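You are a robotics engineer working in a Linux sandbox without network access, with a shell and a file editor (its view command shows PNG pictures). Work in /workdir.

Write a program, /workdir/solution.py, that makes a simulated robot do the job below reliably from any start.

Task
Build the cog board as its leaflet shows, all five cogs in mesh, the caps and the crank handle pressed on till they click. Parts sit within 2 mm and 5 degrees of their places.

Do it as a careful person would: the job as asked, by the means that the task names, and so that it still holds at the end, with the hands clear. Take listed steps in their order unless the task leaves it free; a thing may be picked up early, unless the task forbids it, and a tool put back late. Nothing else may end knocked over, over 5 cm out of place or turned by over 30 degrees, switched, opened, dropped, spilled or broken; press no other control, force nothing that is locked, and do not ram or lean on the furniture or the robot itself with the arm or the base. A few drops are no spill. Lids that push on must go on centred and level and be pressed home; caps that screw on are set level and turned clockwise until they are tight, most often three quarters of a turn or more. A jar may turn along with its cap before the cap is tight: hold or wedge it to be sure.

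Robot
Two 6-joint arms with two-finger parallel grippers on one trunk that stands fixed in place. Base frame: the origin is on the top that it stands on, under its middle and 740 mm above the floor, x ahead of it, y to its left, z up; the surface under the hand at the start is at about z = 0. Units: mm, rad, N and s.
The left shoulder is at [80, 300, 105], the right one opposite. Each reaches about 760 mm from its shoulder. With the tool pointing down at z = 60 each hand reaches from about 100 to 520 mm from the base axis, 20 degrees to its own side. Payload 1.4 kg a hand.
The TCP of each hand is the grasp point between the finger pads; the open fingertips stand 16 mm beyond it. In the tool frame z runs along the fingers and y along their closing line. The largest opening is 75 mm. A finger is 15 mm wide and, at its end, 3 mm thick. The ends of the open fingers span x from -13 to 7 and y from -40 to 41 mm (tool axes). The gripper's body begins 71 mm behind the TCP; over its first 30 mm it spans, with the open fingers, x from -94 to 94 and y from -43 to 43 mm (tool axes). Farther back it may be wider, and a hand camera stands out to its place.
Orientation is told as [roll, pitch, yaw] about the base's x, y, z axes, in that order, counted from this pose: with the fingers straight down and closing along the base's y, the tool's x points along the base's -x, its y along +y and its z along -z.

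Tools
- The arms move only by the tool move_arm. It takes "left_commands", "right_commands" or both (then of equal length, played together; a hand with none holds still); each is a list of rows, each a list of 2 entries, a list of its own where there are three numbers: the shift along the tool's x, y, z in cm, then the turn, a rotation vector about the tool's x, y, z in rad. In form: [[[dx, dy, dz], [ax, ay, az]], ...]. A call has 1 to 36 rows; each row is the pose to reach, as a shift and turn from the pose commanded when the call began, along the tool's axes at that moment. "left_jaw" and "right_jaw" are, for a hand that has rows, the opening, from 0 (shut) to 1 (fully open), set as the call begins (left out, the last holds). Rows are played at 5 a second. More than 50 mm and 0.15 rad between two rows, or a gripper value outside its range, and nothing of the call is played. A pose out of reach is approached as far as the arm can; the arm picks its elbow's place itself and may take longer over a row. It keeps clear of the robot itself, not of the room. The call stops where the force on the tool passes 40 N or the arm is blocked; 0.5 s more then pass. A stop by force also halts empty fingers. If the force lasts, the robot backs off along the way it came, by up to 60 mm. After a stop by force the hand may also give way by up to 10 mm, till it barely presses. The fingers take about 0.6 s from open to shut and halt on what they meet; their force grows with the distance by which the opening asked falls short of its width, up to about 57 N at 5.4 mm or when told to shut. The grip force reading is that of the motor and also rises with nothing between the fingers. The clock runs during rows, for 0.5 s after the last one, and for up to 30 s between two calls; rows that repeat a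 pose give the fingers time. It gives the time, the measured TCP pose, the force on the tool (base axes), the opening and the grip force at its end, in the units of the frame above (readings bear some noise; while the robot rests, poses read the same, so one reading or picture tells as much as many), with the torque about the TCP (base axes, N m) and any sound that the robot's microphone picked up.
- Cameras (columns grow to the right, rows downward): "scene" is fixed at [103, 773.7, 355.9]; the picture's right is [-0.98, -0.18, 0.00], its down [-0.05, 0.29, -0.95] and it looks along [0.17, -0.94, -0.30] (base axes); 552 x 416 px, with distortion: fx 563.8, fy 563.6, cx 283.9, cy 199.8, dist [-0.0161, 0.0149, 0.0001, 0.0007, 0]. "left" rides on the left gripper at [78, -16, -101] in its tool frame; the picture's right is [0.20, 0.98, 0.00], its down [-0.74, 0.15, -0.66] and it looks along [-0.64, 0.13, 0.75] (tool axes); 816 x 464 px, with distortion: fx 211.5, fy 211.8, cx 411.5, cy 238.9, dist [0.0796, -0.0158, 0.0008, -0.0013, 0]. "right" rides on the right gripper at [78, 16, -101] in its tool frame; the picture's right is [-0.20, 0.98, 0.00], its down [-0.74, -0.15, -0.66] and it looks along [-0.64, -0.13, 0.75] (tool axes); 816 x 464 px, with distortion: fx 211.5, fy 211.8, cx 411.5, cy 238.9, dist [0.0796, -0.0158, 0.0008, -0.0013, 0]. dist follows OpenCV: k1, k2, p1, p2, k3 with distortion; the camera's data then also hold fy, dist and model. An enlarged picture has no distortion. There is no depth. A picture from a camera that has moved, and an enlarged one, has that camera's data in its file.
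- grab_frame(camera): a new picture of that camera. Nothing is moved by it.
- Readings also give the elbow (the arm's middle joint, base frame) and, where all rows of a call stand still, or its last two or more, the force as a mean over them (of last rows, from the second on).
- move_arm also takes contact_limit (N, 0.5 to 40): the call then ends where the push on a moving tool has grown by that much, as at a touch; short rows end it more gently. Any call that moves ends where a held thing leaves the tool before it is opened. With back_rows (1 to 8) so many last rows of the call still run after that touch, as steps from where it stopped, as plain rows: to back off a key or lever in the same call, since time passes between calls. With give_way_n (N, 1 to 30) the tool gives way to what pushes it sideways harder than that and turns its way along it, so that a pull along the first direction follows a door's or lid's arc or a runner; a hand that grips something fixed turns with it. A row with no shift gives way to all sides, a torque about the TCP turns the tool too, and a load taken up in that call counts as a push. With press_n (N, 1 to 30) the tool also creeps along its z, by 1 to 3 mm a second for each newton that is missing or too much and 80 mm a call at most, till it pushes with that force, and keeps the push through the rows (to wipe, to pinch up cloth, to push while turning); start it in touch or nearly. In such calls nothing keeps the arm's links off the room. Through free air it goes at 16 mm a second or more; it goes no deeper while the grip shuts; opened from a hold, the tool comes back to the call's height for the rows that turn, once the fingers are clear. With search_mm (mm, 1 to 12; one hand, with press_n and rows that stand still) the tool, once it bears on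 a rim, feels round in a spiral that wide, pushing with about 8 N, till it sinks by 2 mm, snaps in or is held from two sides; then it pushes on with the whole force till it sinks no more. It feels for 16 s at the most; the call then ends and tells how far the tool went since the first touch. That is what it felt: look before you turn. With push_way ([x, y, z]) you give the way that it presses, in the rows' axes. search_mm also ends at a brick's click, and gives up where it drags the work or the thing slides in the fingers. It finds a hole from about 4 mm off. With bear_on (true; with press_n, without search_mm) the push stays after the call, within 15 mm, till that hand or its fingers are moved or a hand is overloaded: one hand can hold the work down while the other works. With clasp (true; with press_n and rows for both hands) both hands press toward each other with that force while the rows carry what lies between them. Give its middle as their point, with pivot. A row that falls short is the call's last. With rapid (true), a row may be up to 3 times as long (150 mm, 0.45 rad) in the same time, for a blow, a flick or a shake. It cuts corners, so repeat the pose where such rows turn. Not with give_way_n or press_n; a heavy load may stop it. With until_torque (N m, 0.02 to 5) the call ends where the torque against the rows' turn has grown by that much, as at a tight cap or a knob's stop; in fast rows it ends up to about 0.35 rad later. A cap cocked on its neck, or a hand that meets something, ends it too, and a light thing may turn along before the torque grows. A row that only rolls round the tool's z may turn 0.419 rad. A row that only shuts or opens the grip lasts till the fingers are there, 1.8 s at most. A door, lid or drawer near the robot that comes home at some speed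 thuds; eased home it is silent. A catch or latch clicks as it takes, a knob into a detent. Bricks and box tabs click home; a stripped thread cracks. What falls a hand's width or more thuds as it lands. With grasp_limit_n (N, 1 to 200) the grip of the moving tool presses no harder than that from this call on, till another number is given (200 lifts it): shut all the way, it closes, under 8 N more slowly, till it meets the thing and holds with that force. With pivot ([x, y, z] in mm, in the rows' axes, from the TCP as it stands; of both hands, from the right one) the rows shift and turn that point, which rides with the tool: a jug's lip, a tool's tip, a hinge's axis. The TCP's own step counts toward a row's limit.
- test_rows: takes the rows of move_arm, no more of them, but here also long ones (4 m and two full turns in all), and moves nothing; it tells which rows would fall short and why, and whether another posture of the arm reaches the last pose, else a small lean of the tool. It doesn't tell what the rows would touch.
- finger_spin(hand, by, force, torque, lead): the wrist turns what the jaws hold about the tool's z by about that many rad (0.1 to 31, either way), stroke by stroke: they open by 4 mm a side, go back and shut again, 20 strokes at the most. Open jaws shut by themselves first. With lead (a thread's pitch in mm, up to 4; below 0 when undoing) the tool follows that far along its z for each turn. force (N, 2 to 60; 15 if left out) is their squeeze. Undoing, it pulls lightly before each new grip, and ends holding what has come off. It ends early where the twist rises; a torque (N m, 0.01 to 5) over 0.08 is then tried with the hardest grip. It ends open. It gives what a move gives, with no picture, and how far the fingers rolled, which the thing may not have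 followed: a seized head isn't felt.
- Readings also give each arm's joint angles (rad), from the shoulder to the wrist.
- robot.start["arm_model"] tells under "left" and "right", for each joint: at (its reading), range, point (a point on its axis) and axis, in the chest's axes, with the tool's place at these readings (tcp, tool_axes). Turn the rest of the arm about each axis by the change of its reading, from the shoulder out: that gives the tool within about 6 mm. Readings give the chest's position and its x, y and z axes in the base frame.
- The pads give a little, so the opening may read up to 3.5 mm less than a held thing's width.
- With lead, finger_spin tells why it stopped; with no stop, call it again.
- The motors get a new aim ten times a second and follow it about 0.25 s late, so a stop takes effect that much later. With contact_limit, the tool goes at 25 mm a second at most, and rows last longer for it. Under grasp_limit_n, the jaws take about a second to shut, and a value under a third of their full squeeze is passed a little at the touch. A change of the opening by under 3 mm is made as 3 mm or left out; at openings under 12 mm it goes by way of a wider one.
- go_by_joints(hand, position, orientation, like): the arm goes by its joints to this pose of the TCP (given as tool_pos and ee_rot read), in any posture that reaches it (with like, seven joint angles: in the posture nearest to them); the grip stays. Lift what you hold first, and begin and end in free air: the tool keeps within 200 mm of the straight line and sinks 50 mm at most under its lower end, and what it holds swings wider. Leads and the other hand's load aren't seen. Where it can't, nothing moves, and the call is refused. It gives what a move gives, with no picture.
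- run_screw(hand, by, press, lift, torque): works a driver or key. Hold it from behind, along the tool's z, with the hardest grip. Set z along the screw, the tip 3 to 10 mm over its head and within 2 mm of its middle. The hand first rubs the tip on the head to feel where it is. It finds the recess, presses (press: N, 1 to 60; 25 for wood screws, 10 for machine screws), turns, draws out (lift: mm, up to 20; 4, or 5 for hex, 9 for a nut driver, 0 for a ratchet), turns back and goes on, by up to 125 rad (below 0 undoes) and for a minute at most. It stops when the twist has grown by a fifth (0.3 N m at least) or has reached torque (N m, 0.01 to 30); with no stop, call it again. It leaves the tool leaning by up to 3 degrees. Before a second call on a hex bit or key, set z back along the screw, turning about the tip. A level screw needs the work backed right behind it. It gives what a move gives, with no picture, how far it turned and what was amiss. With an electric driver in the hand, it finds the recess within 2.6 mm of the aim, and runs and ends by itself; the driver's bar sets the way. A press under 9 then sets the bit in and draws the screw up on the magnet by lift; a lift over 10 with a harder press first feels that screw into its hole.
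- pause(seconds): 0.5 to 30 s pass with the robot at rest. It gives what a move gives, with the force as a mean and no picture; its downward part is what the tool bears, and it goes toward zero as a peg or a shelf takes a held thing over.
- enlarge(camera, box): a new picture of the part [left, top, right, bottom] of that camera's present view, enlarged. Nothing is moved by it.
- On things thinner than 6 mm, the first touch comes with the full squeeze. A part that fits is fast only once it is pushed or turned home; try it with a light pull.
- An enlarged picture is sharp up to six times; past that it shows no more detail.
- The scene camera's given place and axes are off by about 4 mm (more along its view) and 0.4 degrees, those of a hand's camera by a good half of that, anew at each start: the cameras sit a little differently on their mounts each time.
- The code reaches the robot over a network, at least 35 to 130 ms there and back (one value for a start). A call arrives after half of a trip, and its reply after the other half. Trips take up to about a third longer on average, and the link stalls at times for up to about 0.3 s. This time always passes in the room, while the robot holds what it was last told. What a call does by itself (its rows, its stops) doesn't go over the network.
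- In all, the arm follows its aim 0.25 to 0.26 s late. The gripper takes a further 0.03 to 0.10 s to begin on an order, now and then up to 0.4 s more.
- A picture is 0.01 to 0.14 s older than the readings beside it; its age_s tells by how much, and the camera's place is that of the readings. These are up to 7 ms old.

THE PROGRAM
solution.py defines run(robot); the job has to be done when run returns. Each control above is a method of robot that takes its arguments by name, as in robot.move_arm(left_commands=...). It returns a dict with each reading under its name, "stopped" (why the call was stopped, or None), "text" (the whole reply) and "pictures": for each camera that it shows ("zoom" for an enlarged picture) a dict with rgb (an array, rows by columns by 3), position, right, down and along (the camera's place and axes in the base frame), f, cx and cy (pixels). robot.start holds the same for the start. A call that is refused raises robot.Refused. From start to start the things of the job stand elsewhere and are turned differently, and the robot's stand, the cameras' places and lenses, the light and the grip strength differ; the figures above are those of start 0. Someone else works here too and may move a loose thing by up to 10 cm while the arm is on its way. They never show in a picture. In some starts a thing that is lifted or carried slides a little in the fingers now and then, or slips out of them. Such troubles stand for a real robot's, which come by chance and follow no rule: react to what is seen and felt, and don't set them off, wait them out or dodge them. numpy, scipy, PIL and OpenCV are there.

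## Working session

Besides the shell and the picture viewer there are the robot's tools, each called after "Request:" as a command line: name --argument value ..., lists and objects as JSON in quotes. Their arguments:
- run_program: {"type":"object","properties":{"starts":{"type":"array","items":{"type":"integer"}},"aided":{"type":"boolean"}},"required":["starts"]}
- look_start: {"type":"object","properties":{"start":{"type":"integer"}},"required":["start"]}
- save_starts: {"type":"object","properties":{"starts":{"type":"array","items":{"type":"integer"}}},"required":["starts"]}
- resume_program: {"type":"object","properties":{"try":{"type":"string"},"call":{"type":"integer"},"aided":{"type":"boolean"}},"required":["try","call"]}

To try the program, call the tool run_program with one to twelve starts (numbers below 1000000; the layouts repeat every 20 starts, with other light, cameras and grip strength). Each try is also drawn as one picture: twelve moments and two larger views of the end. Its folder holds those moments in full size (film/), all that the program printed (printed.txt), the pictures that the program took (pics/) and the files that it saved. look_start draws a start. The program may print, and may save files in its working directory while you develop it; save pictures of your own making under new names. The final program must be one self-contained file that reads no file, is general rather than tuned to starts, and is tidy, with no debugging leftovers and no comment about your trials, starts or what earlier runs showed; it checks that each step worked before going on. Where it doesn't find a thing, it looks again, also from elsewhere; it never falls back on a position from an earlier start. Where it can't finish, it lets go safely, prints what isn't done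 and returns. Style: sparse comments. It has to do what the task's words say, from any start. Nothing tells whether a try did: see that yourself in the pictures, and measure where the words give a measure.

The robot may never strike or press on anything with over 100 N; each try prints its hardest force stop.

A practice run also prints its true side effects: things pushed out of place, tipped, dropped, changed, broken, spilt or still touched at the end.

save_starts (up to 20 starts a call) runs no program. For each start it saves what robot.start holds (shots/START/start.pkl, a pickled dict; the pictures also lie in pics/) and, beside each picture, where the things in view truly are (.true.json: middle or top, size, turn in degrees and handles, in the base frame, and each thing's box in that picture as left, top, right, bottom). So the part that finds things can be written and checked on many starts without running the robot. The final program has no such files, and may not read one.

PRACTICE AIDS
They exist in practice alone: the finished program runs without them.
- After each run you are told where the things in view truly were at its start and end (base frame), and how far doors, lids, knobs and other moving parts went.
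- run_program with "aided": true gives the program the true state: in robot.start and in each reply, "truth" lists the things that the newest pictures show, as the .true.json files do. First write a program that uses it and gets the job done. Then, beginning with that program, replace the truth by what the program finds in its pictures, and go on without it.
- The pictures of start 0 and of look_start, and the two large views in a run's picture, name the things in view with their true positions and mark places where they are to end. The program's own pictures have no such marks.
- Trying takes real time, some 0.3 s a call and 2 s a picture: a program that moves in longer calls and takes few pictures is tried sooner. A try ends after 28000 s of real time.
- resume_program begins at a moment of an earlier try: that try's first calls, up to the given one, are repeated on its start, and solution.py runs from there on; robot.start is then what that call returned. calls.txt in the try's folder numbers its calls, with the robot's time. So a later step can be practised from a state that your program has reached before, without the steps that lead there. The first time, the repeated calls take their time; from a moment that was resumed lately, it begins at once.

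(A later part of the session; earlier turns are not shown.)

```bash
cd /workdir; cat src/a_geom.py src/b_vision.py
```

```text
"""Builds the cog board: five cogs in mesh, five caps and the crank handle."""
import cv2
import numpy as np
from scipy.spatial import ConvexHull
from scipy.spatial.transform import Rotation

PI = np.pi
DOWN = np.diag([-1.0, 1.0, -1.0])
PADS = np.array([0.0, 0.0, 9.0])
norm = np.linalg.norm


# ---------------------------------------------------------------- poses

def rot(v):
    return cv2.Rodrigues(np.array(v, float))[0]


def pose(p=(0, 0, 0), R=None):
    T = np.eye(4)
    T[:3, 3] = p
    if R is not None:
        T[:3, :3] = R
    return T


def spin(yaw, p=(0, 0, 0)):
    return pose(p, rot([0, 0, yaw]))


def inv(T):
    return pose(-T[:3, :3].T @ T[:3, 3], T[:3, :3].T)


def apply(T, X):
    return np.asarray(X, float) @ T[:3, :3].T + T[:3, 3]


def nudge(T, d):
    return pose(T[:3, 3] + d[:3], rot(d[3:]) @ T[:3, :3])


def between(A, B):
    """The shift and turn d with nudge(A, d) == B."""
    turn = Rotation.from_matrix(B[:3, :3] @ A[:3, :3].T).as_rotvec()
    return np.r_[B[:3, 3] - A[:3, 3], turn]


def raised(T, h):
    return pose([0, 0, h]) @ T


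def apart(A, B):
    return norm(A[:2, 3] - B[:2, 3])


def bearing(v):
    return np.arctan2(v[1], v[0])


def heading(T):
    return bearing(T[:, 0])


def lean(T):
    return np.arccos(np.clip(T[2, 2], -1, 1))


def wrap(a, period=2 * PI):
    return (a + period / 2) % period - period / 2


def slant(tool, part):
    """The angle between the fingers and a part's axis."""
    return np.arccos(np.clip(-tool[:3, 2] @ part[:3, 2], -1, 1))


def squared(grasp):
    """A part's pose in the tool once the pads have centred and squared it."""
    axis = grasp[:3, 2]
    R = rot(np.cross(axis, axis * [1, 0, 1]) / norm(axis[::2]))
    T = pose(PADS, R) @ pose(-PADS) @ grasp
    T[1, 3] = 0
    return T


def tool_pose(p, yaw, tilt=0.0):
    """Fingers down at p; a positive tilt points them away from the camera."""
    return pose(p, rot([0, 0, yaw]) @ rot([0, -tilt, 0]) @ DOWN)


# ---------------------------------------------------------------- arm geometry

LINKS = [([0, 0, 0], 2), ([19.5, 0, 0], 1), ([0, 0, 264], 1),
         ([-59.9, 0, 245.35], 1), ([-0.26, 0, 73.7], 0), ([0, 0, 0], 2)]
FLANGE = pose([-44.05, 0, -166.4], DOWN)
LOW = np.array([-2.5, -1.5, 0.08, -1.5, -1.5, -2.02])
HIGH = np.array([2.5, 2.0, 3.0, 1.5, 1.5, 2.02])


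def forward(base, q, frames=False):
    T, chain = pose(base), []
    for j, (shift, axis) in enumerate(LINKS):
        turn = rot(np.eye(3)[axis] * q[j])
        T = T @ pose(shift, rot([0, -PI, 0]) @ turn if j == 4 else turn)
        chain.append(T)
    T = T @ FLANGE
    return (T, chain) if frames else T


def jacobian(base, q):
    T, chain = forward(base, q, True)
    axes = np.array([F[:3, link[1]] for F, link in zip(chain, LINKS)])
    arms = T[:3, 3] - np.array([F[:3, 3] for F in chain])
    return np.vstack([np.cross(axes, arms).T, axes.T])


def inverse(base, T):
    """Joint angles for a tool pose (elbow up), or None out of reach."""
    W = T @ inv(FLANGE)
    x, y, z = W[:3, 3] - base
    swing = np.arctan2(y, x)
    R = rot([0, 0, -swing]) @ W[:3, :3]
    pitch = np.arctan2(R[0, 2], R[2, 2])
    x, _, z = np.array([np.hypot(x, y) - 19.5, 0, z]) + rot([0, pitch, 0]) @ LINKS[4][0]
    upper, fore = 264.0, np.hypot(59.9, 245.35)
    cosine = (x * x + z * z - upper ** 2 - fore ** 2) / (2 * upper * fore)
    if abs(cosine) > 0.995:
        return None
    bend = np.arccos(cosine)
    shoulder = np.arctan2(x, z) - np.arctan2(fore * np.sin(bend), upper + fore * cosine)
    elbow = bend + np.arctan2(59.9, 245.35)
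    return np.array([swing, shoulder, elbow, wrap(pitch + PI - shoulder - elbow),
                     -np.arcsin(R[1, 2]), np.arctan2(R[1, 0], R[1, 1])])


# ---------------------------------------------------------------- shapes

def ring(r, z, centre=(0, 0), n=36):
    a = np.arange(n) * 2 * PI / n
    return np.c_[centre[0] + r * np.cos(a), centre[1] + r * np.sin(a), np.full(n, float(z))]


def lathe(profile, centre=(0, 0), n=36):
    return np.array([ring(r, z, centre, n) for r, z in profile])


def slab(half_x, half_y, z0, z1, fillet, y=0.0):
    rings = []
    for a in np.array([0, 1, 2, 2, 3, 4]) * PI / 4:
        r = max(fillet * np.sin(a), 0.01)
        z = (z0 + fillet if len(rings) < 3 else z1 - fillet) - fillet * np.cos(a)
        edge = []
        for k, signs in enumerate([(1, 1), (-1, 1), (-1, -1), (1, -1)]):
            t = PI / 2 * (k + np.arange(4) / 3)
            edge += list(np.multiply(signs, [half_x - fillet, half_y - fillet]) + r * np.c_[np.cos(t), np.sin(t)])
        edge = np.array(edge) + [0, y]
        ahead = np.roll(edge, -1, 0)
        points = [p + (q - p) * s for k, (p, q) in enumerate(zip(edge, ahead))
                  for s in (np.arange(16) / 16 if k % 4 == 3 else [0])]
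        rings.append(np.c_[points, np.full(len(points), z)])
    return np.array(rings)


def gear(teeth):
    pitch = 2.5 * teeth
    root = pitch - 6.1
    flank = [(np.sqrt(root ** 2 - 3.35 ** 2), 3.35), (pitch + 0.3, 3.12), (pitch + 4.4, 1.08)]
    tooth = [(x, -y, 0) for x, y in flank] + [(x, y, 0) for x, y in flank[::-1]]
    tooth.append((root * np.cos(PI / teeth), root * np.sin(PI / teeth), 0))
    edge = np.vstack([apply(spin(2 * PI * k / teeth), tooth) for k in range(teeth)])
    return np.array([edge - [0, 0, 0.3], edge + [0, 0, DISC]])


def hull(points):
    planes = ConvexHull(np.reshape(points, (-1, 3))).equations
    return np.unique(planes.round(4), axis=0)


class Mesh:
    """Closed solids, each given as a stack of rings."""

    def __init__(self, *solids):
        points, quads, edges, normals, spots, self.lids = [], [], [], [], [], []
        first = face = 0
        for solid in solids:
            m, n, _ = solid.shape
            flat = solid.reshape(-1, 3)
            index = first + np.arange(m * n).reshape(m, n)
            ahead = np.roll(index, -1, 1)
            quad = np.stack([index[:-1], ahead[:-1], ahead[1:], index[1:]], -1).reshape(-1, 4)
            corner = flat[quad - first]
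            normals += [np.cross(corner[:, 2] - corner[:, 0], corner[:, 3] - corner[:, 1]), [[0, 0, -1], [0, 0, 1]]]
            spots += [corner.mean(1), [solid[0, 0], solid[-1, 0]]]
            side = face + np.arange((m - 1) * n).reshape(m - 1, n)
            face += side.size + 2
            tier = np.vstack([np.full(n, face - 2), side, np.full(n, face - 1)])
            edges += [np.stack([index, ahead, tier[1:], tier[:-1]], -1).reshape(-1, 4),
                      np.stack([index[:-1], index[1:], np.roll(side, 1, 1), side], -1).reshape(-1, 4)]
            points.append(flat)
            quads.append(quad)
            self.lids += [index[0], index[-1]]
            first += m * n
        self.points, self.quads, self.edges, self.normals, self.spots = map(
            np.vstack, (points, quads, edges, normals, spots))

    def mask(self, view, T):
        out = np.zeros(view.valid.shape, np.uint8)
        X = apply(T, self.points)
        u = np.round(np.clip(view.pixels(X), -5000, 5000) * 16).astype(np.int32)
        ahead = X[:, 2] > 10
        for quad in u[self.quads[ahead[self.quads].all(1)]]:
            cv2.fillConvexPoly(out, quad, 1, 8, 4)
        for lid in self.lids:
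            if ahead[lid].sum() > 2:
                cv2.fillPoly(out, [u[lid[ahead[lid]]]], 1, 8, 4)
        return out

    def outline(self, view, T):
        """Model points along the silhouette, with their pixels and outward normals."""
        front = ((inv(T)[:3, 3] - self.spots) * self.normals).sum(1) > 0
        X = apply(T, self.points)
        u = view.pixels(X)
        e = self.edges[front[self.edges[:, 2]] != front[self.edges[:, 3]]]
        e = e[(X[e[:, :2], 2] > 20).all(1) & (view.inside(u[e[:, :2]], -300)).all(1)]
        along = u[e[:, 1]] - u[e[:, 0]]
        length = norm(along, axis=1) + 1e-9
        run = np.r_[0, np.cumsum(length)]
        marks = np.arange(1.5, run[-1], 3.0)
        k = np.searchsorted(run, marks) - 1
        share = ((marks - run[k]) / length[k])[:, None]
        P = self.points[e[k, 0]] * (1 - share) + self.points[e[k, 1]] * share
        n = along[k, ::-1] * [-1, 1] * (np.where(front[e[k, 2]], 1, -1) / length[k])[:, None]
        u = view.pixels(apply(T, P))
        keep = view.inside(u, 5) & (pick(view.valid, u) > 0)
        if keep.any():
            own = self.mask(view, T)
            keep &= (pick(own, u + 2 * n) == 0) & (pick(own, u + 4 * n) == 0)
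        return P[keep], u[keep], n[keep]


class Kind:
    """A sort of part: its looks, its bulk and where the fingertips take it."""

    def __init__(self, name, colour, mesh, bulk, width, tips, teeth=0):
        self.name, self.colour, self.width, self.tips, self.teeth = name, colour, width, tips, teeth
        self.mesh, self.bulk = mesh, bulk
        self.layers = [(mesh, colour)]
        self.hulls = [hull(lathe([(r, z0), (r, z1)], (x, 0), 12)) for x, r, z0, z1 in bulk]
        self.radius = max(b[1] for b in bulk)
        self.height = max(b[3] for b in bulk)
        self.upright = [rot([0, 0, k * PI / 3 / teeth]) for k in range(6)] if teeth else [np.eye(3)]
        self.fallen = [rot(angle * axis) @ turn for axis in ring(1, 0, n=8 if teeth else 16)
                       for angle in ((0.25, 0.55) if teeth else (PI / 2,)) for turn in self.upright[::2]]
        if self.height < 2 * self.radius and not teeth:
            self.fallen.append(DOWN)

    def stands(self, T):
        """Whether the part ends on its base when it is let go in this pose."""
        return lean(T) < 0.75 * np.arctan(2 * self.radius / self.height)

    def at_rest(self, T):
        return spin(heading(T), T[:3, 3]) if self.stands(T) else T


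def cog(colour, teeth, pin=False):
    solids = [gear(teeth), lathe([(11, DISC), (11, 24.8), (10.6, 25.2)])]
    bulk = [(0, 2.5 * teeth + 4.5, 0, 12), (0, 11.3, 12, 26)] + [(CRANK, 3.6, 12, PIN_TOP)] * pin
    return Kind(colour + " cog", colour, Mesh(*solids), bulk, 22.0, 14.0, teeth)


def fingers(width):
    solids = []
    for side in (1, -1):
        rings = []
        for z, front, back, thick, inner in FINGER:
            P = np.array([(front, inner, z), (front, inner + thick, z),
                          (back, inner + min(thick, 4), z), (back, inner, z)])
            P[:, 1] = side * (P[:, 1] + width / 2)
            rings.append(P[::side])
        solids.append(np.array(rings))
    return solids


def hand_hulls(width):
    return [(PALM_HULL, np.eye(4))] + [(planes, pose([0, side * width / 2, 0]))
                                       for side, planes in FINGER_HULLS]


TIP = 15.3
FINGER = [(-62, 6.6, -87, 24, 3), (-45, 6.57, -58.4, 18.4, 2.96),
          (-11.75, 6.37, -29.2, 6.93, 0.73), (14.85, 6.36, -5.15, 3.08, -0.17)]
FINGER_HULLS = [(side, hull(solid[k:k + 2])) for side, solid in zip((1, -1), fingers(0)) for k in range(3)]
PALM_HULL = hull([(x, y, z) for x in (-96, 25) for y in (-52, 52) for z in (-200, -60)])

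DISC, CRANK, PIN_TOP = 10.7, 26.4, 22.6
BOARD_TOP, SHOULDER, STUD_TOP = 21.0, 48.3, 57.6
BOARD_HALF = np.array([75.0, 165.0])
PEG = [(5, BOARD_TOP), (5, 47.4), (4.2, SHOULDER), (3.35, SHOULDER + 0.01), (3.35, 56), (1.75, STUD_TOP)]
PEG_MESH = Mesh(lathe(PEG, n=20))
STRIP = Mesh(slab(65.1, 7.5, 20, 24.6, 1.2, 152.5))
BOARD = [(Mesh(slab(*BOARD_HALF, 3, BOARD_TOP, 3.1)), "board"), (STRIP, "red")]
COGS = [cog("red", 16, True), cog("yellow", 8), cog("blue", 14), cog("green", 10), cog("orange", 12)]
CAP = Kind("cap", "white", Mesh(lathe([(10, 0), (10, 12.45), (6, 16.6)])), [(0, 10, 0, 16.5)], 20.0, 3.0)
HANDLE = Kind("handle", "purple", Mesh(lathe([(7.6, 0), (7.6, 12.4), (9, 23.7), (9, 41.7), (6, 46)])),
              [(0, 9, 0, 46)], 18.0, 27.0)
KINDS = COGS + [CAP, HANDLE]
LINKS_BETWEEN_PEGS = [2.5 * (a.teeth + b.teeth) + 1 for a, b in zip(COGS, COGS[1:])]


# ---------------------------------------------------------------- pictures

# hue, hue tolerance, least and most saturation, least value
COLOURS = {"wood": (34, 15, 0.25, 0.72, 0.25), "red": (358, 14, 0.42, 1, 0.14),
           "yellow": (50, 10, 0.5, 1, 0.2), "blue": (213, 14, 0.42, 1, 0.2),
           "green": (110, 28, 0.35, 1, 0.12), "orange": (21, 10, 0.64, 1, 0.2),
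           "purple": (275, 25, 0.26, 1, 0.1), "dark": (0, 200, -1, 0.2, -1)}
BRUSH = np.ones((5, 5), np.uint8)


def pick(image, u):
    return image[np.clip(np.rint(u[..., 1]).astype(int), 0, image.shape[0] - 1),
                 np.clip(np.rint(u[..., 0]).astype(int), 0, image.shape[1] - 1)]


def white_balance(picture):
    """Gains that make the gripper's body, always in view, a neutral grey."""
    image = cv2.GaussianBlur(picture["rgb"].astype(np.float32), (0, 0), 1.5)
    grey = np.median(image[370:450, 350:460].reshape(-1, 3), 0) + 1e-3
    return (grey.mean() / grey * (52 / grey.mean()) ** 0.6).astype(np.float32)


def camera_pose(picture):
    axes = np.c_[picture["right"], picture["down"], picture["along"]]
    return pose(picture["position"], Rotation.from_matrix(axes).as_matrix())


class View:
    """An undistorted, colour-balanced picture."""

    def __init__(self, picture, gain):
        self.f, self.centre = picture["f"], np.array([picture["cx"], picture["cy"]]) - 0.5
        rgb = picture["rgb"]
        self.size = np.array(rgb.shape[1::-1])
        self.valid = np.ones(rgb.shape[:2], np.uint8)
        if "dist" in picture:
            K = [np.array([[self.f, 0, self.centre[0]], [0, fy, self.centre[1]], [0, 0, 1]])
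                 for fy in (picture["fy"], self.f)]
            maps = cv2.initUndistortRectifyMap(K[0], np.array(picture["dist"]), None, K[1],
                                               rgb.shape[1::-1], cv2.CV_32FC1)
            rgb = cv2.remap(rgb, *maps, cv2.INTER_CUBIC)
            y, x = np.indices(rgb.shape[:2])
            near = np.hypot(x - self.centre[0], y - self.centre[1]) < 1.85 * self.f
            self.valid = (near & self.inside(np.dstack(maps), 2)).astype(np.uint8)
        self.image = cv2.GaussianBlur(rgb.astype(np.float32), (0, 0), 0.7) * gain
        self.hsv = cv2.split(cv2.cvtColor(self.image / 255, cv2.COLOR_RGB2HSV))
        self.masks = {}

    def pixels(self, X):
        return X[..., :2] / np.maximum(X[..., 2:], 1e-3) * self.f + self.centre

    def ray(self, u):
        return np.r_[(u - self.centre) / self.f, 1]

    def inside(self, u, margin):
        return ((u >= margin) & (u < self.size - margin)).all(-1)

    def mask(self, colour):
        if colour not in self.masks:
            h, s, v = self.hsv
            if colour == "board":
                found = self.mask("wood") + self.mask("red") > 0
            elif colour == "white":
                r, g, b = cv2.split(self.image)
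                found = (s < 0.17) & (v > 0.4) & (r + b > 1.87 * g) & ((b < 1.13 * r) | (v > 0.75))
            else:
                hue, band, low, high, value = COLOURS[colour]
                glare = np.clip(v - 0.65, 0, 0.35)
                found = (np.abs(wrap(h - hue, 360)) < band) & (s > low * (1 - glare)) & (s <= high) & (v > value)
                if colour == "dark":
                    found &= v < 0.38
            self.masks[colour] = (found & (self.valid > 0)).astype(np.float32)
        return self.masks[colour]

    def slope(self, blur=0):
        """How fast the colour changes, in shares of the brightness per pixel."""
        image = np.log(self.image + 20)
        image = cv2.GaussianBlur(image, (0, 0), blur) if blur else image
        return np.sqrt((cv2.Sobel(image, -1, 1, 0) ** 2 + cv2.Sobel(image, -1, 0, 1) ** 2).sum(2)) / 8

    def edges(self, u, n, reach, colour, lenient=False):
        """Offsets along n to the nearest edge of that colour, and which were found."""
        t = np.arange(-reach - 3, reach + 3.01, 0.5)
        grid = (u[:, None] + n[:, None] * t[:, None]).astype(np.float32)

        def across(image):
            return cv2.remap(image, grid[..., 0], grid[..., 1], cv2.INTER_LINEAR, borderMode=cv2.BORDER_REPLICATE)

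        line, t = across(self.image), t[6:-6]
        slope = norm(line[:, 7:-5] - line[:, 5:-7], axis=2)
        own = across(self.mask(colour or "wood"))
        if colour:
            drop = np.clip(own[:, 1:-11] - own[:, 11:-1], 0, 1)
            score = np.minimum(slope, 25) * np.maximum(drop, 0.45 * lenient) + 0.02 * slope * (drop > 0.4)
        else:
            score = slope * own[:, 2:-10] * 0.7
        peak = np.zeros(slope.shape, bool)
        peak[:, 1:-1] = (slope[:, 1:-1] >= slope[:, :-2]) & (slope[:, 1:-1] > slope[:, 2:])
        score = score * peak * np.exp(-0.7 * (t / reach) ** 2)
        i, k = np.arange(len(u)), np.clip(score.argmax(1), 1, len(t) - 2)
        a, b, c = slope[i, k - 1], slope[i, k], slope[i, k + 1]
        offset = t[k] + 0.25 * np.clip((a - c) / np.minimum(a - 2 * b + c, -1e-6), -1, 1)
        return offset, (score[i, k] > 2.5) & (pick(self.valid, u + n * (offset[:, None] + 3)) > 0)


def hidden(X, blockers, margin):
    """Which points (camera frame) lie behind any of the convex blockers."""
    out = np.zeros(len(X), bool)
    for planes, T in blockers:
        normals = planes[:, :3] @ T[:3, :3].T
        room = margin + normals @ T[:3, 3] - planes[:, 3]
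        rate = X @ normals.T
        with np.errstate(divide="ignore", invalid="ignore"):
            t = room / rate
        enter = np.where(rate < 0, t, 0).max(1)
        leave = np.where(rate > 0, t, 1).min(1)
        out |= enter < np.minimum(leave, 1)
    return out


class Fit:
    """Pose of a model in the camera frame from its silhouette edges, given a prior."""

    def __init__(self, views, layers, prior, covariance, blockers, reaches, margin=1.0):
        self.pose = prior
        belief = np.linalg.inv(covariance)
        for reach in reaches:
            matches, seen = self.match(views, layers, blockers, reach, margin)
            P, u, n, f, layer = matches
            for _ in range(3):
                X = apply(self.pose, P)
                miss = ((X[:, :2] / X[:, 2:] - u) * n).sum(1) * X[:, 2]
                pull = np.c_[n, -(X[:, :2] * n).sum(1) / X[:, 2]]
                J = np.c_[pull, np.cross(X - self.pose[:3, 3], pull)]
                pixel = X[:, 2] / f
                scale = np.maximum(reach / 4, 0.35 * pixel)
                weight = 1 / (1 + (miss / scale) ** 2) / ((0.6 * pixel) ** 2 + 0.04 + (reach / 3) ** 2)
                self.information = J.T @ (J * weight[:, None])
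                self.pose = nudge(self.pose, -np.linalg.solve(
                    self.information + belief, J.T @ (weight * miss) + belief @ between(prior, self.pose)))
        agree = np.abs(miss) < 0.3 + 0.6 * pixel
        self.seen = seen
        self.agree = np.bincount(layer[agree], minlength=len(layers))
        self.quality = self.agree.sum() / (seen.sum() + 5)
        self.covariance = np.linalg.inv(self.information + belief)
        shift = between(prior, self.pose)
        self.surprise = np.sqrt(shift @ belief @ shift)

    def match(self, views, layers, blockers, reach, margin):
        found, seen = [np.zeros((0, 9))], np.zeros(len(layers), int)
        for view in views:
            for k, (mesh, colour) in enumerate(layers):
                if colour is None and reach > 2.5:
                    continue
                P, u, n = mesh.outline(view, self.pose)
                X = apply(self.pose, P)
                free = ~hidden(X, blockers, margin)
                if not free.any():
                    continue
                P, u, n = P[free], u[free], n[free]
                span = np.clip(reach * view.f / np.median(X[free, 2]), 1.5, 45)
                offset, ok = view.edges(u, n, span, colour, reach < 2.2)
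                u = (u + n * offset[:, None] - view.centre) / view.f
                found.append(np.c_[P, u, n, np.full(len(P), view.f), np.full(len(P), k)][ok])
                seen[k] += len(P)
        found = np.vstack(found)
        return (found[:, :3], found[:, 3:5], found[:, 5:7], found[:, 7], found[:, 8].astype(int)), seen


# ---------------------------------------------------------------- finding things

def spread(T, sigma):
    """Covariance of a pose whose uncertainties are given along the axes of T."""
    A = np.kron(np.eye(2), T[:3, :3]) * sigma
    return A @ A.T


def hand_mask(view, tool, width):
    palm = np.array([[(25, -52, z), (25, 52, z), (-96, 52, z), (-96, -52, z)] for z in (-125, -60)], float)
    return cv2.dilate(Mesh(palm, *fingers(width)).mask(view, tool), BRUSH)


def guess_board(view, camera, covered):
    """Rough poses of the board, from a top view of the wood-coloured area."""
    cell = 5.0
    x, y = np.mgrid[0:620:cell, -650:650:cell]
    X = apply(inv(camera), np.dstack([x, y, np.full(x.shape, 17.0)]))
    u = view.pixels(X)
    known = (X[..., 2] > 0) & view.inside(u, 0) & (pick(view.valid, u) > 0) & (pick(covered, u) == 0)
    wood, red = (pick(view.mask(colour), u) * known for colour in ("wood", "red"))
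    parts = sum(pick(view.mask(kind.colour), u) for kind in KINDS) > 0
    other = (known & ~parts & (wood == 0)).astype(np.float32)
    offsets = np.dstack(np.mgrid[-42:43, -42:43]) * cell
    found = []
    for yaw in np.arange(60) * PI / 30:
        p = offsets @ rot([0, 0, yaw])[:2, :2]
        out = (np.abs(p) - BOARD_HALF).max(2)
        inside, rim = out < 0, (out > 5) & (out < 25)
        strip = (np.abs(p[..., 0]) < 68) & (np.abs(p[..., 1] - 153) < 12)
        terms = (wood, inside - 2.0 * rim - strip), (other, 0.5 * rim - inside), (red, 3 * strip)
        score = sum(cv2.filter2D(image, -1, kernel.astype(np.float32), borderType=cv2.BORDER_CONSTANT)
                    for image, kernel in terms)
        k = score.argmax()
        found.append((score.flat[k], spin(yaw, [x.flat[k], y.flat[k], 0])))
    score, best = max(found, key=lambda f: f[0])
    return [best, best @ spin(PI)] if score > 400 else []


def find_pegs(shots):
    """The five pegs in the board's frame, from (view, board pose, covered pixels) triples."""
    x, y = np.mgrid[-55:55:0.6, -150:140:0.6]
    spots = np.dstack([x, y, np.zeros(x.shape)])
    total, count = np.zeros(x.shape), np.zeros(x.shape)
    marks = [(a, r, z) for a in (90, -90) for r, z in ((5, 25), (5, 31), (5, 37), (5, 43), (5, 47), (3.3, 55))]
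    marks += [(a, 3.3, 56.3) for a in (-45, 0, 45)] + [(a, 5, BOARD_TOP) for a in (135, 180, 225)]
    for view, T, covered in shots:
        away = (spots - inv(T)[:3, 3]) * [1, 1, 0]
        away /= norm(away, axis=2, keepdims=True)
        slope = view.slope()
        slope = slope / (slope + 0.05)
        scale = view.f / T[2, 3]
        ridge = cv2.GaussianBlur(slope, (0, 0), max(0.2 * scale, 0.4)) - cv2.GaussianBlur(slope, (0, 0), max(scale, 2))
        usable = cv2.erode((view.mask("wood") + view.mask("orange") > 0) & (1 - covered), BRUSH)
        for angle, r, z in marks:
            edge = spots + away @ rot([0, 0, np.radians(angle)]).T * r + [0, 0, z]
            u = view.pixels(apply(T, edge)).astype(np.float32)
            ok = view.inside(u, 3) & (pick(usable, u) > 0)
            total += ok * cv2.remap(ridge, u[..., 0], u[..., 1], cv2.INTER_LINEAR)
            count += ok
    score = (total / (count + 10)).astype(np.float32)
    peaks = np.flatnonzero(score == cv2.dilate(score, BRUSH))
    peaks = peaks[np.argsort(-score.flat[peaks])[:120]]
    places, worth = np.c_[x.flat[peaks], y.flat[peaks]], score.flat[peaks]
    step = places[:, None] - places
    chains, value = [[k] for k in range(len(peaks))], worth
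    for link in LINKS_BETWEEN_PEGS:
        options = value[:, None] - 0.003 * (norm(step, axis=2) - link) ** 2 - 9 * (step[..., 1] < 10)
        chains = [chains[j] + [k] for k, j in enumerate(options.argmax(0))]
        value = options.max(0) + worth
    return places[chains[value.argmax()]]


def overlap(a, b):
    return (a & b).sum() / max((a | b).sum(), 1)


def centroid(mask):
    m = cv2.moments(mask.astype(np.uint8), True)
    return np.array([m["m10"], m["m01"]]) / max(m["m00"], 1)


def lay_on(view, camera, u, height):
    """Where a pixel's ray meets a level plane."""
    ray = camera[:3, :3] @ view.ray(u)
    return camera[:3, 3] + ray * (height - camera[2, 3]) / min(ray[2], -1e-3)


def find_parts(view, camera, covered, kind, ground, attitudes):
    """(score, pose) of each patch of colour that has the outline of such a part in one of these attitudes."""
    clear = (view.valid > 0) & (covered == 0)
    colour = ((view.mask(kind.colour) > 0) & clear).astype(np.uint8)
    colour = cv2.morphologyEx(colour, cv2.MORPH_CLOSE, np.ones((3, 3), np.uint8))
    _, labels, stats, middles = cv2.connectedComponentsWithStats(colour)
    centre = np.array([0, 0, 0.45 * kind.height])
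    found = []
    for k in np.flatnonzero(stats[1:, 4] > 25) + 1:
        level = ground(lay_on(view, camera, middles[k], centre[2]))
        p = lay_on(view, camera, middles[k], level + centre[2])
        size = stats[k, 4] * (apply(inv(camera), p)[2] / view.f) ** 2 / (4 * kind.radius * max(kind.radius, centre[2]))
        if not (0 < p[0] < 580 and abs(p[1]) < 720 and 0.15 < size < 3):
            continue
        patch, tries, shift = labels == k, [], np.zeros(3)
        for R in attitudes:
            height = level - ((kind.mesh.points - centre) @ R[2]).min()
            p = lay_on(view, camera, middles[k], height)
            for _ in range(3 if not tries else 1 if R[2, 2] > 0.999 else 2):
                T = pose(p + shift - R @ centre, R)
                whole = kind.mesh.mask(view, inv(camera) @ T) > 0
                shown = whole & clear
                if shown.any():
                    shift = shift + p - lay_on(view, camera, centroid(shown), height)
            tries.append((overlap(shown, patch) * min(0.3 + shown.sum() / (whole.sum() + 1), 1), T))
        score, T = max(tries, key=lambda t: t[0])
        if score > 0.45:
            found.append((score, T))
    return found


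def turn_to_pin(view, T, known=False):
    """The red cog's pose turned by whole teeth so that its x axis runs through the pin.

    A turn that is `known` is kept unless the disc is seen to be bare there.
    """
    turns = [T @ spin(k * PI / 8) for k in range(16)]
    probe = [(CRANK + dx, dy, z) for dx in (-1.5, 1.5) for dy in (-1.5, 1.5) for z in (15, 17.5, 20)]
    wood = view.mask("wood") * COGS[0].mesh.mask(view, T) - 0.5 * view.mask("red")
    scores = [pick(wood, view.pixels(apply(turn, probe))).mean() for turn in turns]
    note("pin", np.argmax(scores), scores[0], np.sort(scores)[-3:])  #dbg
    return T if known and (scores[0] > -0.3 or max(scores) < 0.3) else turns[np.argmax(scores)]
```

```bash
cd /workdir; cat src/c_arm.py src/d_eyes.py | cut -c1-200 | head -420
```

```text
# ---------------------------------------------------------------- arms

STIFFNESS = np.array([80, 80, 80, 10, 10, 10]) * 1e3
FRICTION = np.array([5, 17, 13, 12, 9, 11]) * 1e-3
BACKLASH = np.array([2.6, 1.2, 0.4, 0.9, 1.6, 1.5]) * 1e-3
STICK = np.array([3, 5, 3.5, 3, 3, 3.5]) * 1e-3
LOW_LIFT = 68.0
SUBSETS = [np.flatnonzero([n >> j & 1 for j in range(6)]) for n in range(1, 64)]

# Errors of an arm's readings: joint offsets, sag, tool, base, and what is left at the present pose.
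ERROR_MEAN = np.r_[np.zeros(6), -0.01, -0.003, -0.025, -0.03, np.zeros(17)]
ERROR_SPREAD = np.r_[[0.04] * 6, 0.01, 0.01, 0.015, 0.015, [1.5] * 3, [0.01] * 3, [40.0] * 3, 0.005, 0.005,
                     [0.5] * 3, [0.002] * 3]
DRIFT = slice(21, 27)


class Setback(Exception):
    """A step did not work and has to be taken up again."""


class Arm:
    """Drives one arm joint by joint, making up for friction."""

    def __init__(self, robot, side):
        self.robot, self.side = robot, side
        self.sign = 1 if side == "left" else -1
        self.base = np.array([60.0, 300.0 * self.sign, 105.0])
        self.error = ERROR_MEAN.copy()
        self.lag = np.array([FRICTION, FRICTION])
        self.slack = np.zeros(6)
        self.q = self.aim = self.mate = None
        self.snapped = self.synced = False
        self.read(robot.start)
        picture = robot.start["pictures"][side]
        self.mount = self.told_mount = inv(self.reading) @ camera_pose(picture)
        self.mount_doubt = np.diag([2.0] * 3 + [0.004] * 3) ** 2
        self.gain = white_balance(picture)
        self.looked_from = self.reading
        self.load = self.grasp = None
        self.doubts = 0

    def read(self, reply):
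        a = np.array(reply[self.side + "_joint angles"])
        R = Rotation.from_euler("xyz", reply[self.side + "_ee_rot"]).as_matrix() @ DOWN
        self.width, self.text = reply[self.side + "_width"], reply["text"]
        self.snapped |= "snap" in self.text or "click" in self.text
        self.force = np.array(reply[self.side + "_ft_force"])  #dbg
        if reply.get("stopped"):
            self.synced = self.mate.synced = False
        self.arrive(pose(reply[self.side + "_tool_pos"], R),
                    np.r_[-self.sign * a[0], a[1], a[3], a[4], self.sign * (a[5] - PI / 2), self.sign * a[6]])

    def arrive(self, reading, rough):
        q = inverse(self.base, reading)
        q = rough if q is None else q
        if self.q is not None:
            self.slack = np.clip(self.slack + q - self.q, -BACKLASH, BACKLASH)
        self.q, self.reading = q, reading

    def model(self, q, error=None):
        """Where the tool truly is at these joint angles."""
        e = self.error if error is None else error
        T, J = forward(self.base, q), jacobian(self.base, q)
        weight = (J[2] + np.cross(J[3:].T, T[:3, :3] @ [-40, 0, -120])[:, 2]) / 300
        T = forward(self.base, q + e[:6] + np.r_[0, e[6:10], 0] * weight) @ nudge(np.eye(4), e[10:16])
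        stand = pose(self.base + e[16:19], rot([e[19], e[20], 0])) @ pose(-self.base)
        return nudge(stand @ T, e[DRIFT])

    @property
    def joints(self):
        return self.q - self.slack

    @property
    def tool(self):
        return self.model(self.joints)

    @property
    def held(self):
        return self.tool @ self.grasp

    @property
    def camera(self):
        return self.tool @ self.mount

    def solve(self, T):
        q = self.joints
        for _ in range(3):
            q = inverse(self.base, forward(self.base, q) @ inv(self.model(q)) @ T)
            if q is None:
                return None
        return q if (q > LOW).all() and (q < HIGH).all() else None

    def sync(self):
        """Makes the commanded pose a known one."""
        q = np.clip(self.q, LOW, HIGH)
        T = forward(self.base, q)
        angles = Rotation.from_matrix(T[:3, :3] @ DOWN).as_euler("xyz")
        self.read(self.robot.go_by_joints(hand=self.side, position=T[:3, 3].tolist(), orientation=angles.tolist()))
        self.aim, self.synced = q, True

    def rows(self, poses):
        start = inv(forward(self.base, self.aim))
        return [[((start @ T)[:3, 3] / 10).tolist(), between(np.eye(4), start @ T)[3:].tolist()] for T in poses]

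    def play(self, aims, jaw=None):
        steps = [self.aim]
        for aim in aims:
            d = between(forward(self.base, steps[-1]), forward(self.base, aim))
            n = int(max(norm(d[:3]) / 45, norm(d[3:]) / 0.14)) + 1
            steps += list(np.linspace(steps[-1], aim, n + 1)[1:])
        for k in range(1, len(steps), 36):
            part = steps[k:k + 36]
            order = {self.side + "_commands": self.rows([forward(self.base, q) for q in part])}
            if jaw is not None:
                order[self.side + "_jaw"] = min(jaw / 75, 1.0)
            reply = self.robot.move_arm(**order)
            self.aim = part[-1]
            self.read(reply)
            trace(self, reply, part)  #dbg
            if reply["stopped"] or "out of reach" in self.text:
                self.aim, self.synced = self.q, False
                raise Setback("the %s arm was stopped: %s" % (self.side, reply["stopped"] or "out of reach"))

    def back_off(self):
        up = self.reading[2, :3] * np.clip(120 - self.reading[2, 3], 0, 70) / 10
        rows = [[(up * k / 4).tolist(), [0, 0, 0]] for k in range(1, 5)]
        self.read(self.robot.move_arm(**{self.side + "_commands": rows}))
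        self.sync()

    def can_reach(self, T, spare):
        """Whether the tool can come down to T, and `spare` nearer to the base, without meeting the robot."""
        inward = (self.base - T[:3, 3]) * [1, 1, 0]
        if norm(inward) > 230:
            return True
        q = self.solve(pose(inward * spare / norm(inward)) @ T)
        if q is None:
            return False
        rows = self.rows([forward(self.base, posture) for posture in self.climb(q, T[2, 3] + 80)[::-1]])
        return "short" not in self.robot.test_rows(**{self.side + "_commands": rows})["text"]

    def ahead(self, way):
        return np.where(way > 0, self.lag[0], -self.lag[1]) * (way != 0)

    def follow(self, path, jaw=None, free=True):
        """Runs through joint angles, each joint led by its friction."""
        way, mark, turned, aims = np.zeros(6), self.joints, self.q, []
        for q in path:
            moves = np.abs(q - mark) > 0.003
            new = np.where(moves, np.sign(q - mark), way)
            turned, way, mark = np.where(new != way, mark, turned), new, np.where(moves, q, mark)
            aims.append(q + self.ahead(way) + np.where(way == 0, self.slack, way * BACKLASH))
        self.play(aims + aims[-1:], jaw)
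        moved = (self.q - turned) * way > 0.012
        self.slack = np.where(moved, way * BACKLASH, self.slack)
        if not free:
            return
        lag = self.aim - self.q
        if (np.abs(lag) > FRICTION + 0.045).any():
            raise Setback("the %s arm fell short of its aim" % self.side)
        for j in np.flatnonzero(moved & (lag * way > 0)):
            self.lag[int(way[j] < 0), j] += 0.25 * (abs(lag[j]) - self.lag[int(way[j] < 0), j])

    def path(self, q0, q1, step):
        """Joint angles along a straight line, bent out where it comes near the arm's base."""
        a, b = (forward(self.base, q)[:3, 3] - self.base for q in (q0, q1))
        nearest = min(norm(a[:2]), norm(b[:2]), 240)
        n = int(max(norm(b - a) / step, np.abs(q1 - q0).max() / 0.13)) + 1
        out = []
        for s in np.arange(1, n + 1) / n:
            plain, p = q0 + (q1 - q0) * s, a + (b - a) * s
            p[:2] *= max(nearest / norm(p[:2]), 1)
            T = forward(self.base, plain)
            swing = bearing(p) - bearing(T[:3, 3] - self.base)
            q = inverse(self.base, pose(self.base + p, rot([0, 0, swing]) @ T[:3, :3]))
            out.append(plain if q is None else np.clip(q, LOW, HIGH))
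        return out

    def above(self, q, height):
        """The posture over q with the tool at least that high, kept away from the edges of the reach."""
        T = self.model(q)
        if T[2, 3] >= height:
            return q
        out = (T[:3, 3] - self.base) * [1, 1, 0]
        r = norm(out)
        least = np.clip(150 - r, 0, 1.5 * max(height - LOW_LIFT, 0))
        for shift in least + np.sign(250 - r) * np.array([0, 10, 20, 35, 50, 70]):
            for tilt in (0, 0.1, 0.25, 0.45):
                change = np.r_[out * shift, np.cross(out, [0, 0, tilt])] / r
                found = self.solve(nudge(raised(T, height - T[2, 3]), change))
                if found is not None:
                    return found
        raise Setback("the %s arm cannot rise here" % self.side)

    def climb(self, q, height):
        return [q, self.above(q, min(height, LOW_LIFT)), self.above(q, height)]

    def goal(self, T):
        q = self.solve(T)
        if q is None:
            raise Setback("out of the %s arm's reach" % self.side)
        return q

    def line(self, T):
        self.follow(self.path(self.joints, self.goal(T), 15))

    def creep(self, T):
        """Moves slowly toward T, as far as it goes freely."""
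        self.follow(self.path(self.joints, self.goal(T), 4), free=False)

    def travel(self, T, height, jaw=None):
        """Up to a safe height, over, and down to T."""
        end = self.goal(T)
        stops = self.climb(self.joints, height) + self.climb(end, height)[::-1]
        path = []
        for q0, q1, step in zip(stops, stops[1:], (12, 20, 35, 20, 6)):
            if np.abs(q1 - q0).max() > 0.002:
                path += self.path(q0, q1, step) + [q1]
        self.follow(path or [end], jaw)

    def grip(self, width):
        self.play([self.q] * 4, width)

    def holds(self, kind):
        return -4.5 < self.width - kind.width < 1.5

    def settle(self, goal, point, tolerance, later=()):
        """Inches single joints till a point of the tool is where it would be at goal.

        Joints in `later` are left alone and counted as if they were there already.
        """
        later = list(later)
        target = forward(self.base, goal) @ pose(point)
        J = jacobian(self.base, goal)
        J[:3] += np.cross(J[3:].T, target[:3, 3] - forward(self.base, goal)[:3, 3]).T
        J /= np.array(tolerance)[:, None]
        scatter = ((J * STICK) ** 2).sum(0)
        last = np.zeros(6)
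        for attempt in range(12):
            off = goal - self.joints
            off[later] = 0
            miss = J @ off
            if miss @ miss < 1.5 + 0.25 * attempt:
                break
            options = []
            for subset in SUBSETS:
                if not set(subset) & set(later):
                    move = np.zeros(6)
                    move[subset] = np.linalg.lstsq(J[:, subset], miss, rcond=None)[0]
                    options.append((((miss - J @ move) ** 2).sum() + 0.3 * scatter[subset].sum(), move))
            move = min(options, key=lambda option: option[0])[1]
            way = np.sign(move)
            lead = self.ahead(way) * np.clip(0.6 + 25 * np.abs(move), 0, 1)
            lead = np.where(way == last, way * np.maximum(way * lead, way * (self.aim - self.q)), lead)
            self.play([self.q + lead + np.where(way == last, 0.7, 1) * move])
            last = way

    def dip(self, goal):
        """Sinks by the shoulder joint alone, so that the other joints stay as they were settled."""
        for extra in (0.003, 0.009, 0.015, 0.021):
            left = goal[1] - self.joints[1]
            if left < 0.002:
                return
            self.play([self.q + np.eye(6)[1] * ((left + extra) * share + self.lag[0, 1])
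                       for share in (0.3, 0.6, 1, 1)])
            note("dipped", "%.1f" % ((goal[1] - self.joints[1]) * 1000), self.force)  #dbg

    def push(self, force):
        """Leans straight down with this force, as far as the joints' springs allow."""
        offset = jacobian(self.base, self.q).T @ [0, 0, -force, 0, 0, 0] / STIFFNESS
        sunk = norm((forward(self.base, self.q + offset) - self.reading)[:3, 3])
        aim = self.q + offset * min(135 / sunk, 1)
        self.play([(self.aim + aim) / 2, aim, aim])


class Tracker:
    """Kalman filter over both arms' errors and the board's pose."""

    def __init__(self, arms):
        n = len(ERROR_MEAN)
        self.arms, self.board = arms, None
        self.slots = {arm: np.arange(k * n, (k + 1) * n) for k, arm in enumerate(arms)}
        self.P = np.diag(np.r_[np.tile(ERROR_SPREAD, 2), np.ones(6)] ** 2)
        for arm in arms:
            self.anchor(arm)

    def anchor(self, arm):
        """Ties the model down: where an arm rests at first, its tool is about where it is read."""
        k, here = np.ix_(self.slots[arm], self.slots[arm]), arm.tool[:3, 3]
        H = np.array([arm.model(arm.q, arm.error + 1e-4 * d)[:3, 3] - here for d in np.eye(len(arm.error))]).T / 1e-4
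        gain = self.P[k] @ H.T @ np.linalg.inv(H @ self.P[k] @ H.T + 4.0 ** 2 * np.eye(3))
        arm.error += gain @ (arm.reading[:3, 3] - here)
        self.P[k] -= gain @ H @ self.P[k]

    def loosen_board(self, shift, turn):
        self.P[-6:, -6:] += np.diag([shift, shift, 0, 0, 0, turn]) ** 2

    def reset_board(self, T):
        self.board = spin(heading(T), [T[0, 3], T[1, 3], 0])
        self.P[-6:], self.P[:, -6:] = 0, 0
        self.P[-6:, -6:] = np.diag([25, 25, 0.1, 0.0005, 0.0005, 0.15]) ** 2

    def arm_moved(self, arm):
        d = between(arm.looked_from, arm.reading)
        keep = np.exp(-(norm(d[:3]) + 150 * norm(d[3:]) + 3) / 80)
        arm.looked_from = arm.reading
        arm.error[DRIFT] *= keep
        k = self.slots[arm][DRIFT]
        self.P[k] *= keep
        self.P[:, k] *= keep
        self.P[k, k] += (1 - keep ** 2) * ERROR_SPREAD[DRIFT] ** 2

    def predict(self, arm, joints):
        """The board in the camera's frame, its sensitivity to the state, and its covariance."""
        def seen(d):
            return inv(arm.model(joints, arm.error + d[:-6]) @ arm.mount) @ nudge(self.board, d[-6:])

        k = np.r_[self.slots[arm], -6:0]
        T = seen(np.zeros(len(k)))
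        H = np.zeros((6, len(self.P)))
        H[:, k] = np.array([between(T, seen(1e-4 * d)) for d in np.eye(len(k))]).T / 1e-4
        return T, H, H @ self.P @ H.T

    def update(self, arm, joints, H, covariance, fit):
        gain = self.P @ H.T @ np.linalg.inv(covariance)
        for _ in range(4):
            d = gain @ between(inv(arm.model(joints) @ arm.mount) @ self.board, fit.pose)
            self.board = nudge(self.board, d[-6:])
            for each in self.arms:
                each.error += d[self.slots[each]]
        self.P -= gain @ (covariance - fit.covariance) @ gain.T
        self.P = (self.P + self.P.T) / 2


# ---------------------------------------------------------------- what is where

class Thing:
    """A loose part as last seen."""

    def __init__(self, kind, T, score):
        self.kind, self.pose, self.score, self.sightings = kind, T, score, 1

    @property
    def belief(self):
        """Far sightings count less: the leaflet behind the board shows the parts too."""
        return self.score + 0.08 * min(self.sightings - 1, 2) - max(self.pose[0, 3] - 470, 0) / 300


class Seat:
    """A place on the board; `pose` is that of the part in it, in the board's frame.

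    `turn_cost` counts against putting a cog in turned by whole teeth from what the leaflet shows.
    """

    def __init__(self, kind, peg, level, entry):
        self.kind, self.peg, self.level = kind, peg, level
        self.depth = entry - level
        self.lift = self.depth + 22
        self.exact = kind is COGS[0]
        self.turn_cost = 20.0 * self.exact
        self.name = kind.name if kind is not CAP else "cap over the " + COGS[peg].name
        self.pose, self.done = None, False
        self.tries = self.pushes = 0


class Scene:
    """Keeps track of the board and the parts through the hand cameras."""

    def __init__(self, robot, arms):
        self.robot, self.arms = robot, arms
        self.tracker = Tracker(arms)
        self.pegs, self.peg_doubt = None, None
        self.things, self.overviews, self.lost = [], [], set()
        self.seats = [Seat(kind, k, BOARD_TOP, STUD_TOP) for k, kind in enumerate(COGS)]
        self.seats += [Seat(CAP, k, SHOULDER, STUD_TOP) for k in range(5)]
        self.seats.append(Seat(HANDLE, 0, BOARD_TOP + 12, BOARD_TOP + PIN_TOP))

    @property
    def board(self):
        return self.tracker.board

    def filled(self):
        return [seat for seat in self.seats if seat.pose is not None]

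    def vacate(self, seat):
        """Counts the part in a seat as loose again."""
        self.things.append(Thing(seat.kind, self.board @ seat.pose, 0.8))
        seat.pose, seat.done = None, False

    def ground(self, p):
        on_board = self.board is not None and (np.abs(apply(inv(self.board), p)[:2]) < BOARD_HALF).all()
        return BOARD_TOP if on_board else 2.0

    def goal(self, seat):
        """Where a seat's part belongs on the board; cogs turned to mesh, the crank as in the leaflet."""
        if seat.kind is HANDLE:
            return pose(np.r_[apply(self.seats[0].pose, [CRANK, 0, 0])[:2], seat.level])
        phase = -PI / 2
        if seat.kind.teeth and seat.peg:
            mate = self.seats[seat.peg - 1]
            line = bearing(self.pegs[seat.peg] - self.pegs[mate.peg])
            phase = line + PI + (PI - wrap((heading(mate.pose) - line) * mate.kind.teeth)) / seat.kind.teeth
        return spin(phase, np.r_[self.pegs[seat.peg], seat.level])

    def place(self, seat):
        return self.board @ self.goal(seat)

    # pictures

    def wide(self, arm):
        return self.take(arm, self.robot.grab_frame(camera=arm.side)["pictures"][arm.side])

    def zoom(self, arm, centre, radius):
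        """An enlarged picture of a ball round a point of the room."""
        lens = self.robot.start["pictures"][arm.side]
        X = apply(inv(arm.camera), centre)
        x = X[:2] / max(X[2], 30)
        u = x * (1 + lens["dist"][0] * min(x @ x, 2)) * lens["f"] + [lens["cx"], lens["cy"]]
        size = np.array(lens["rgb"].shape[1::-1])
```

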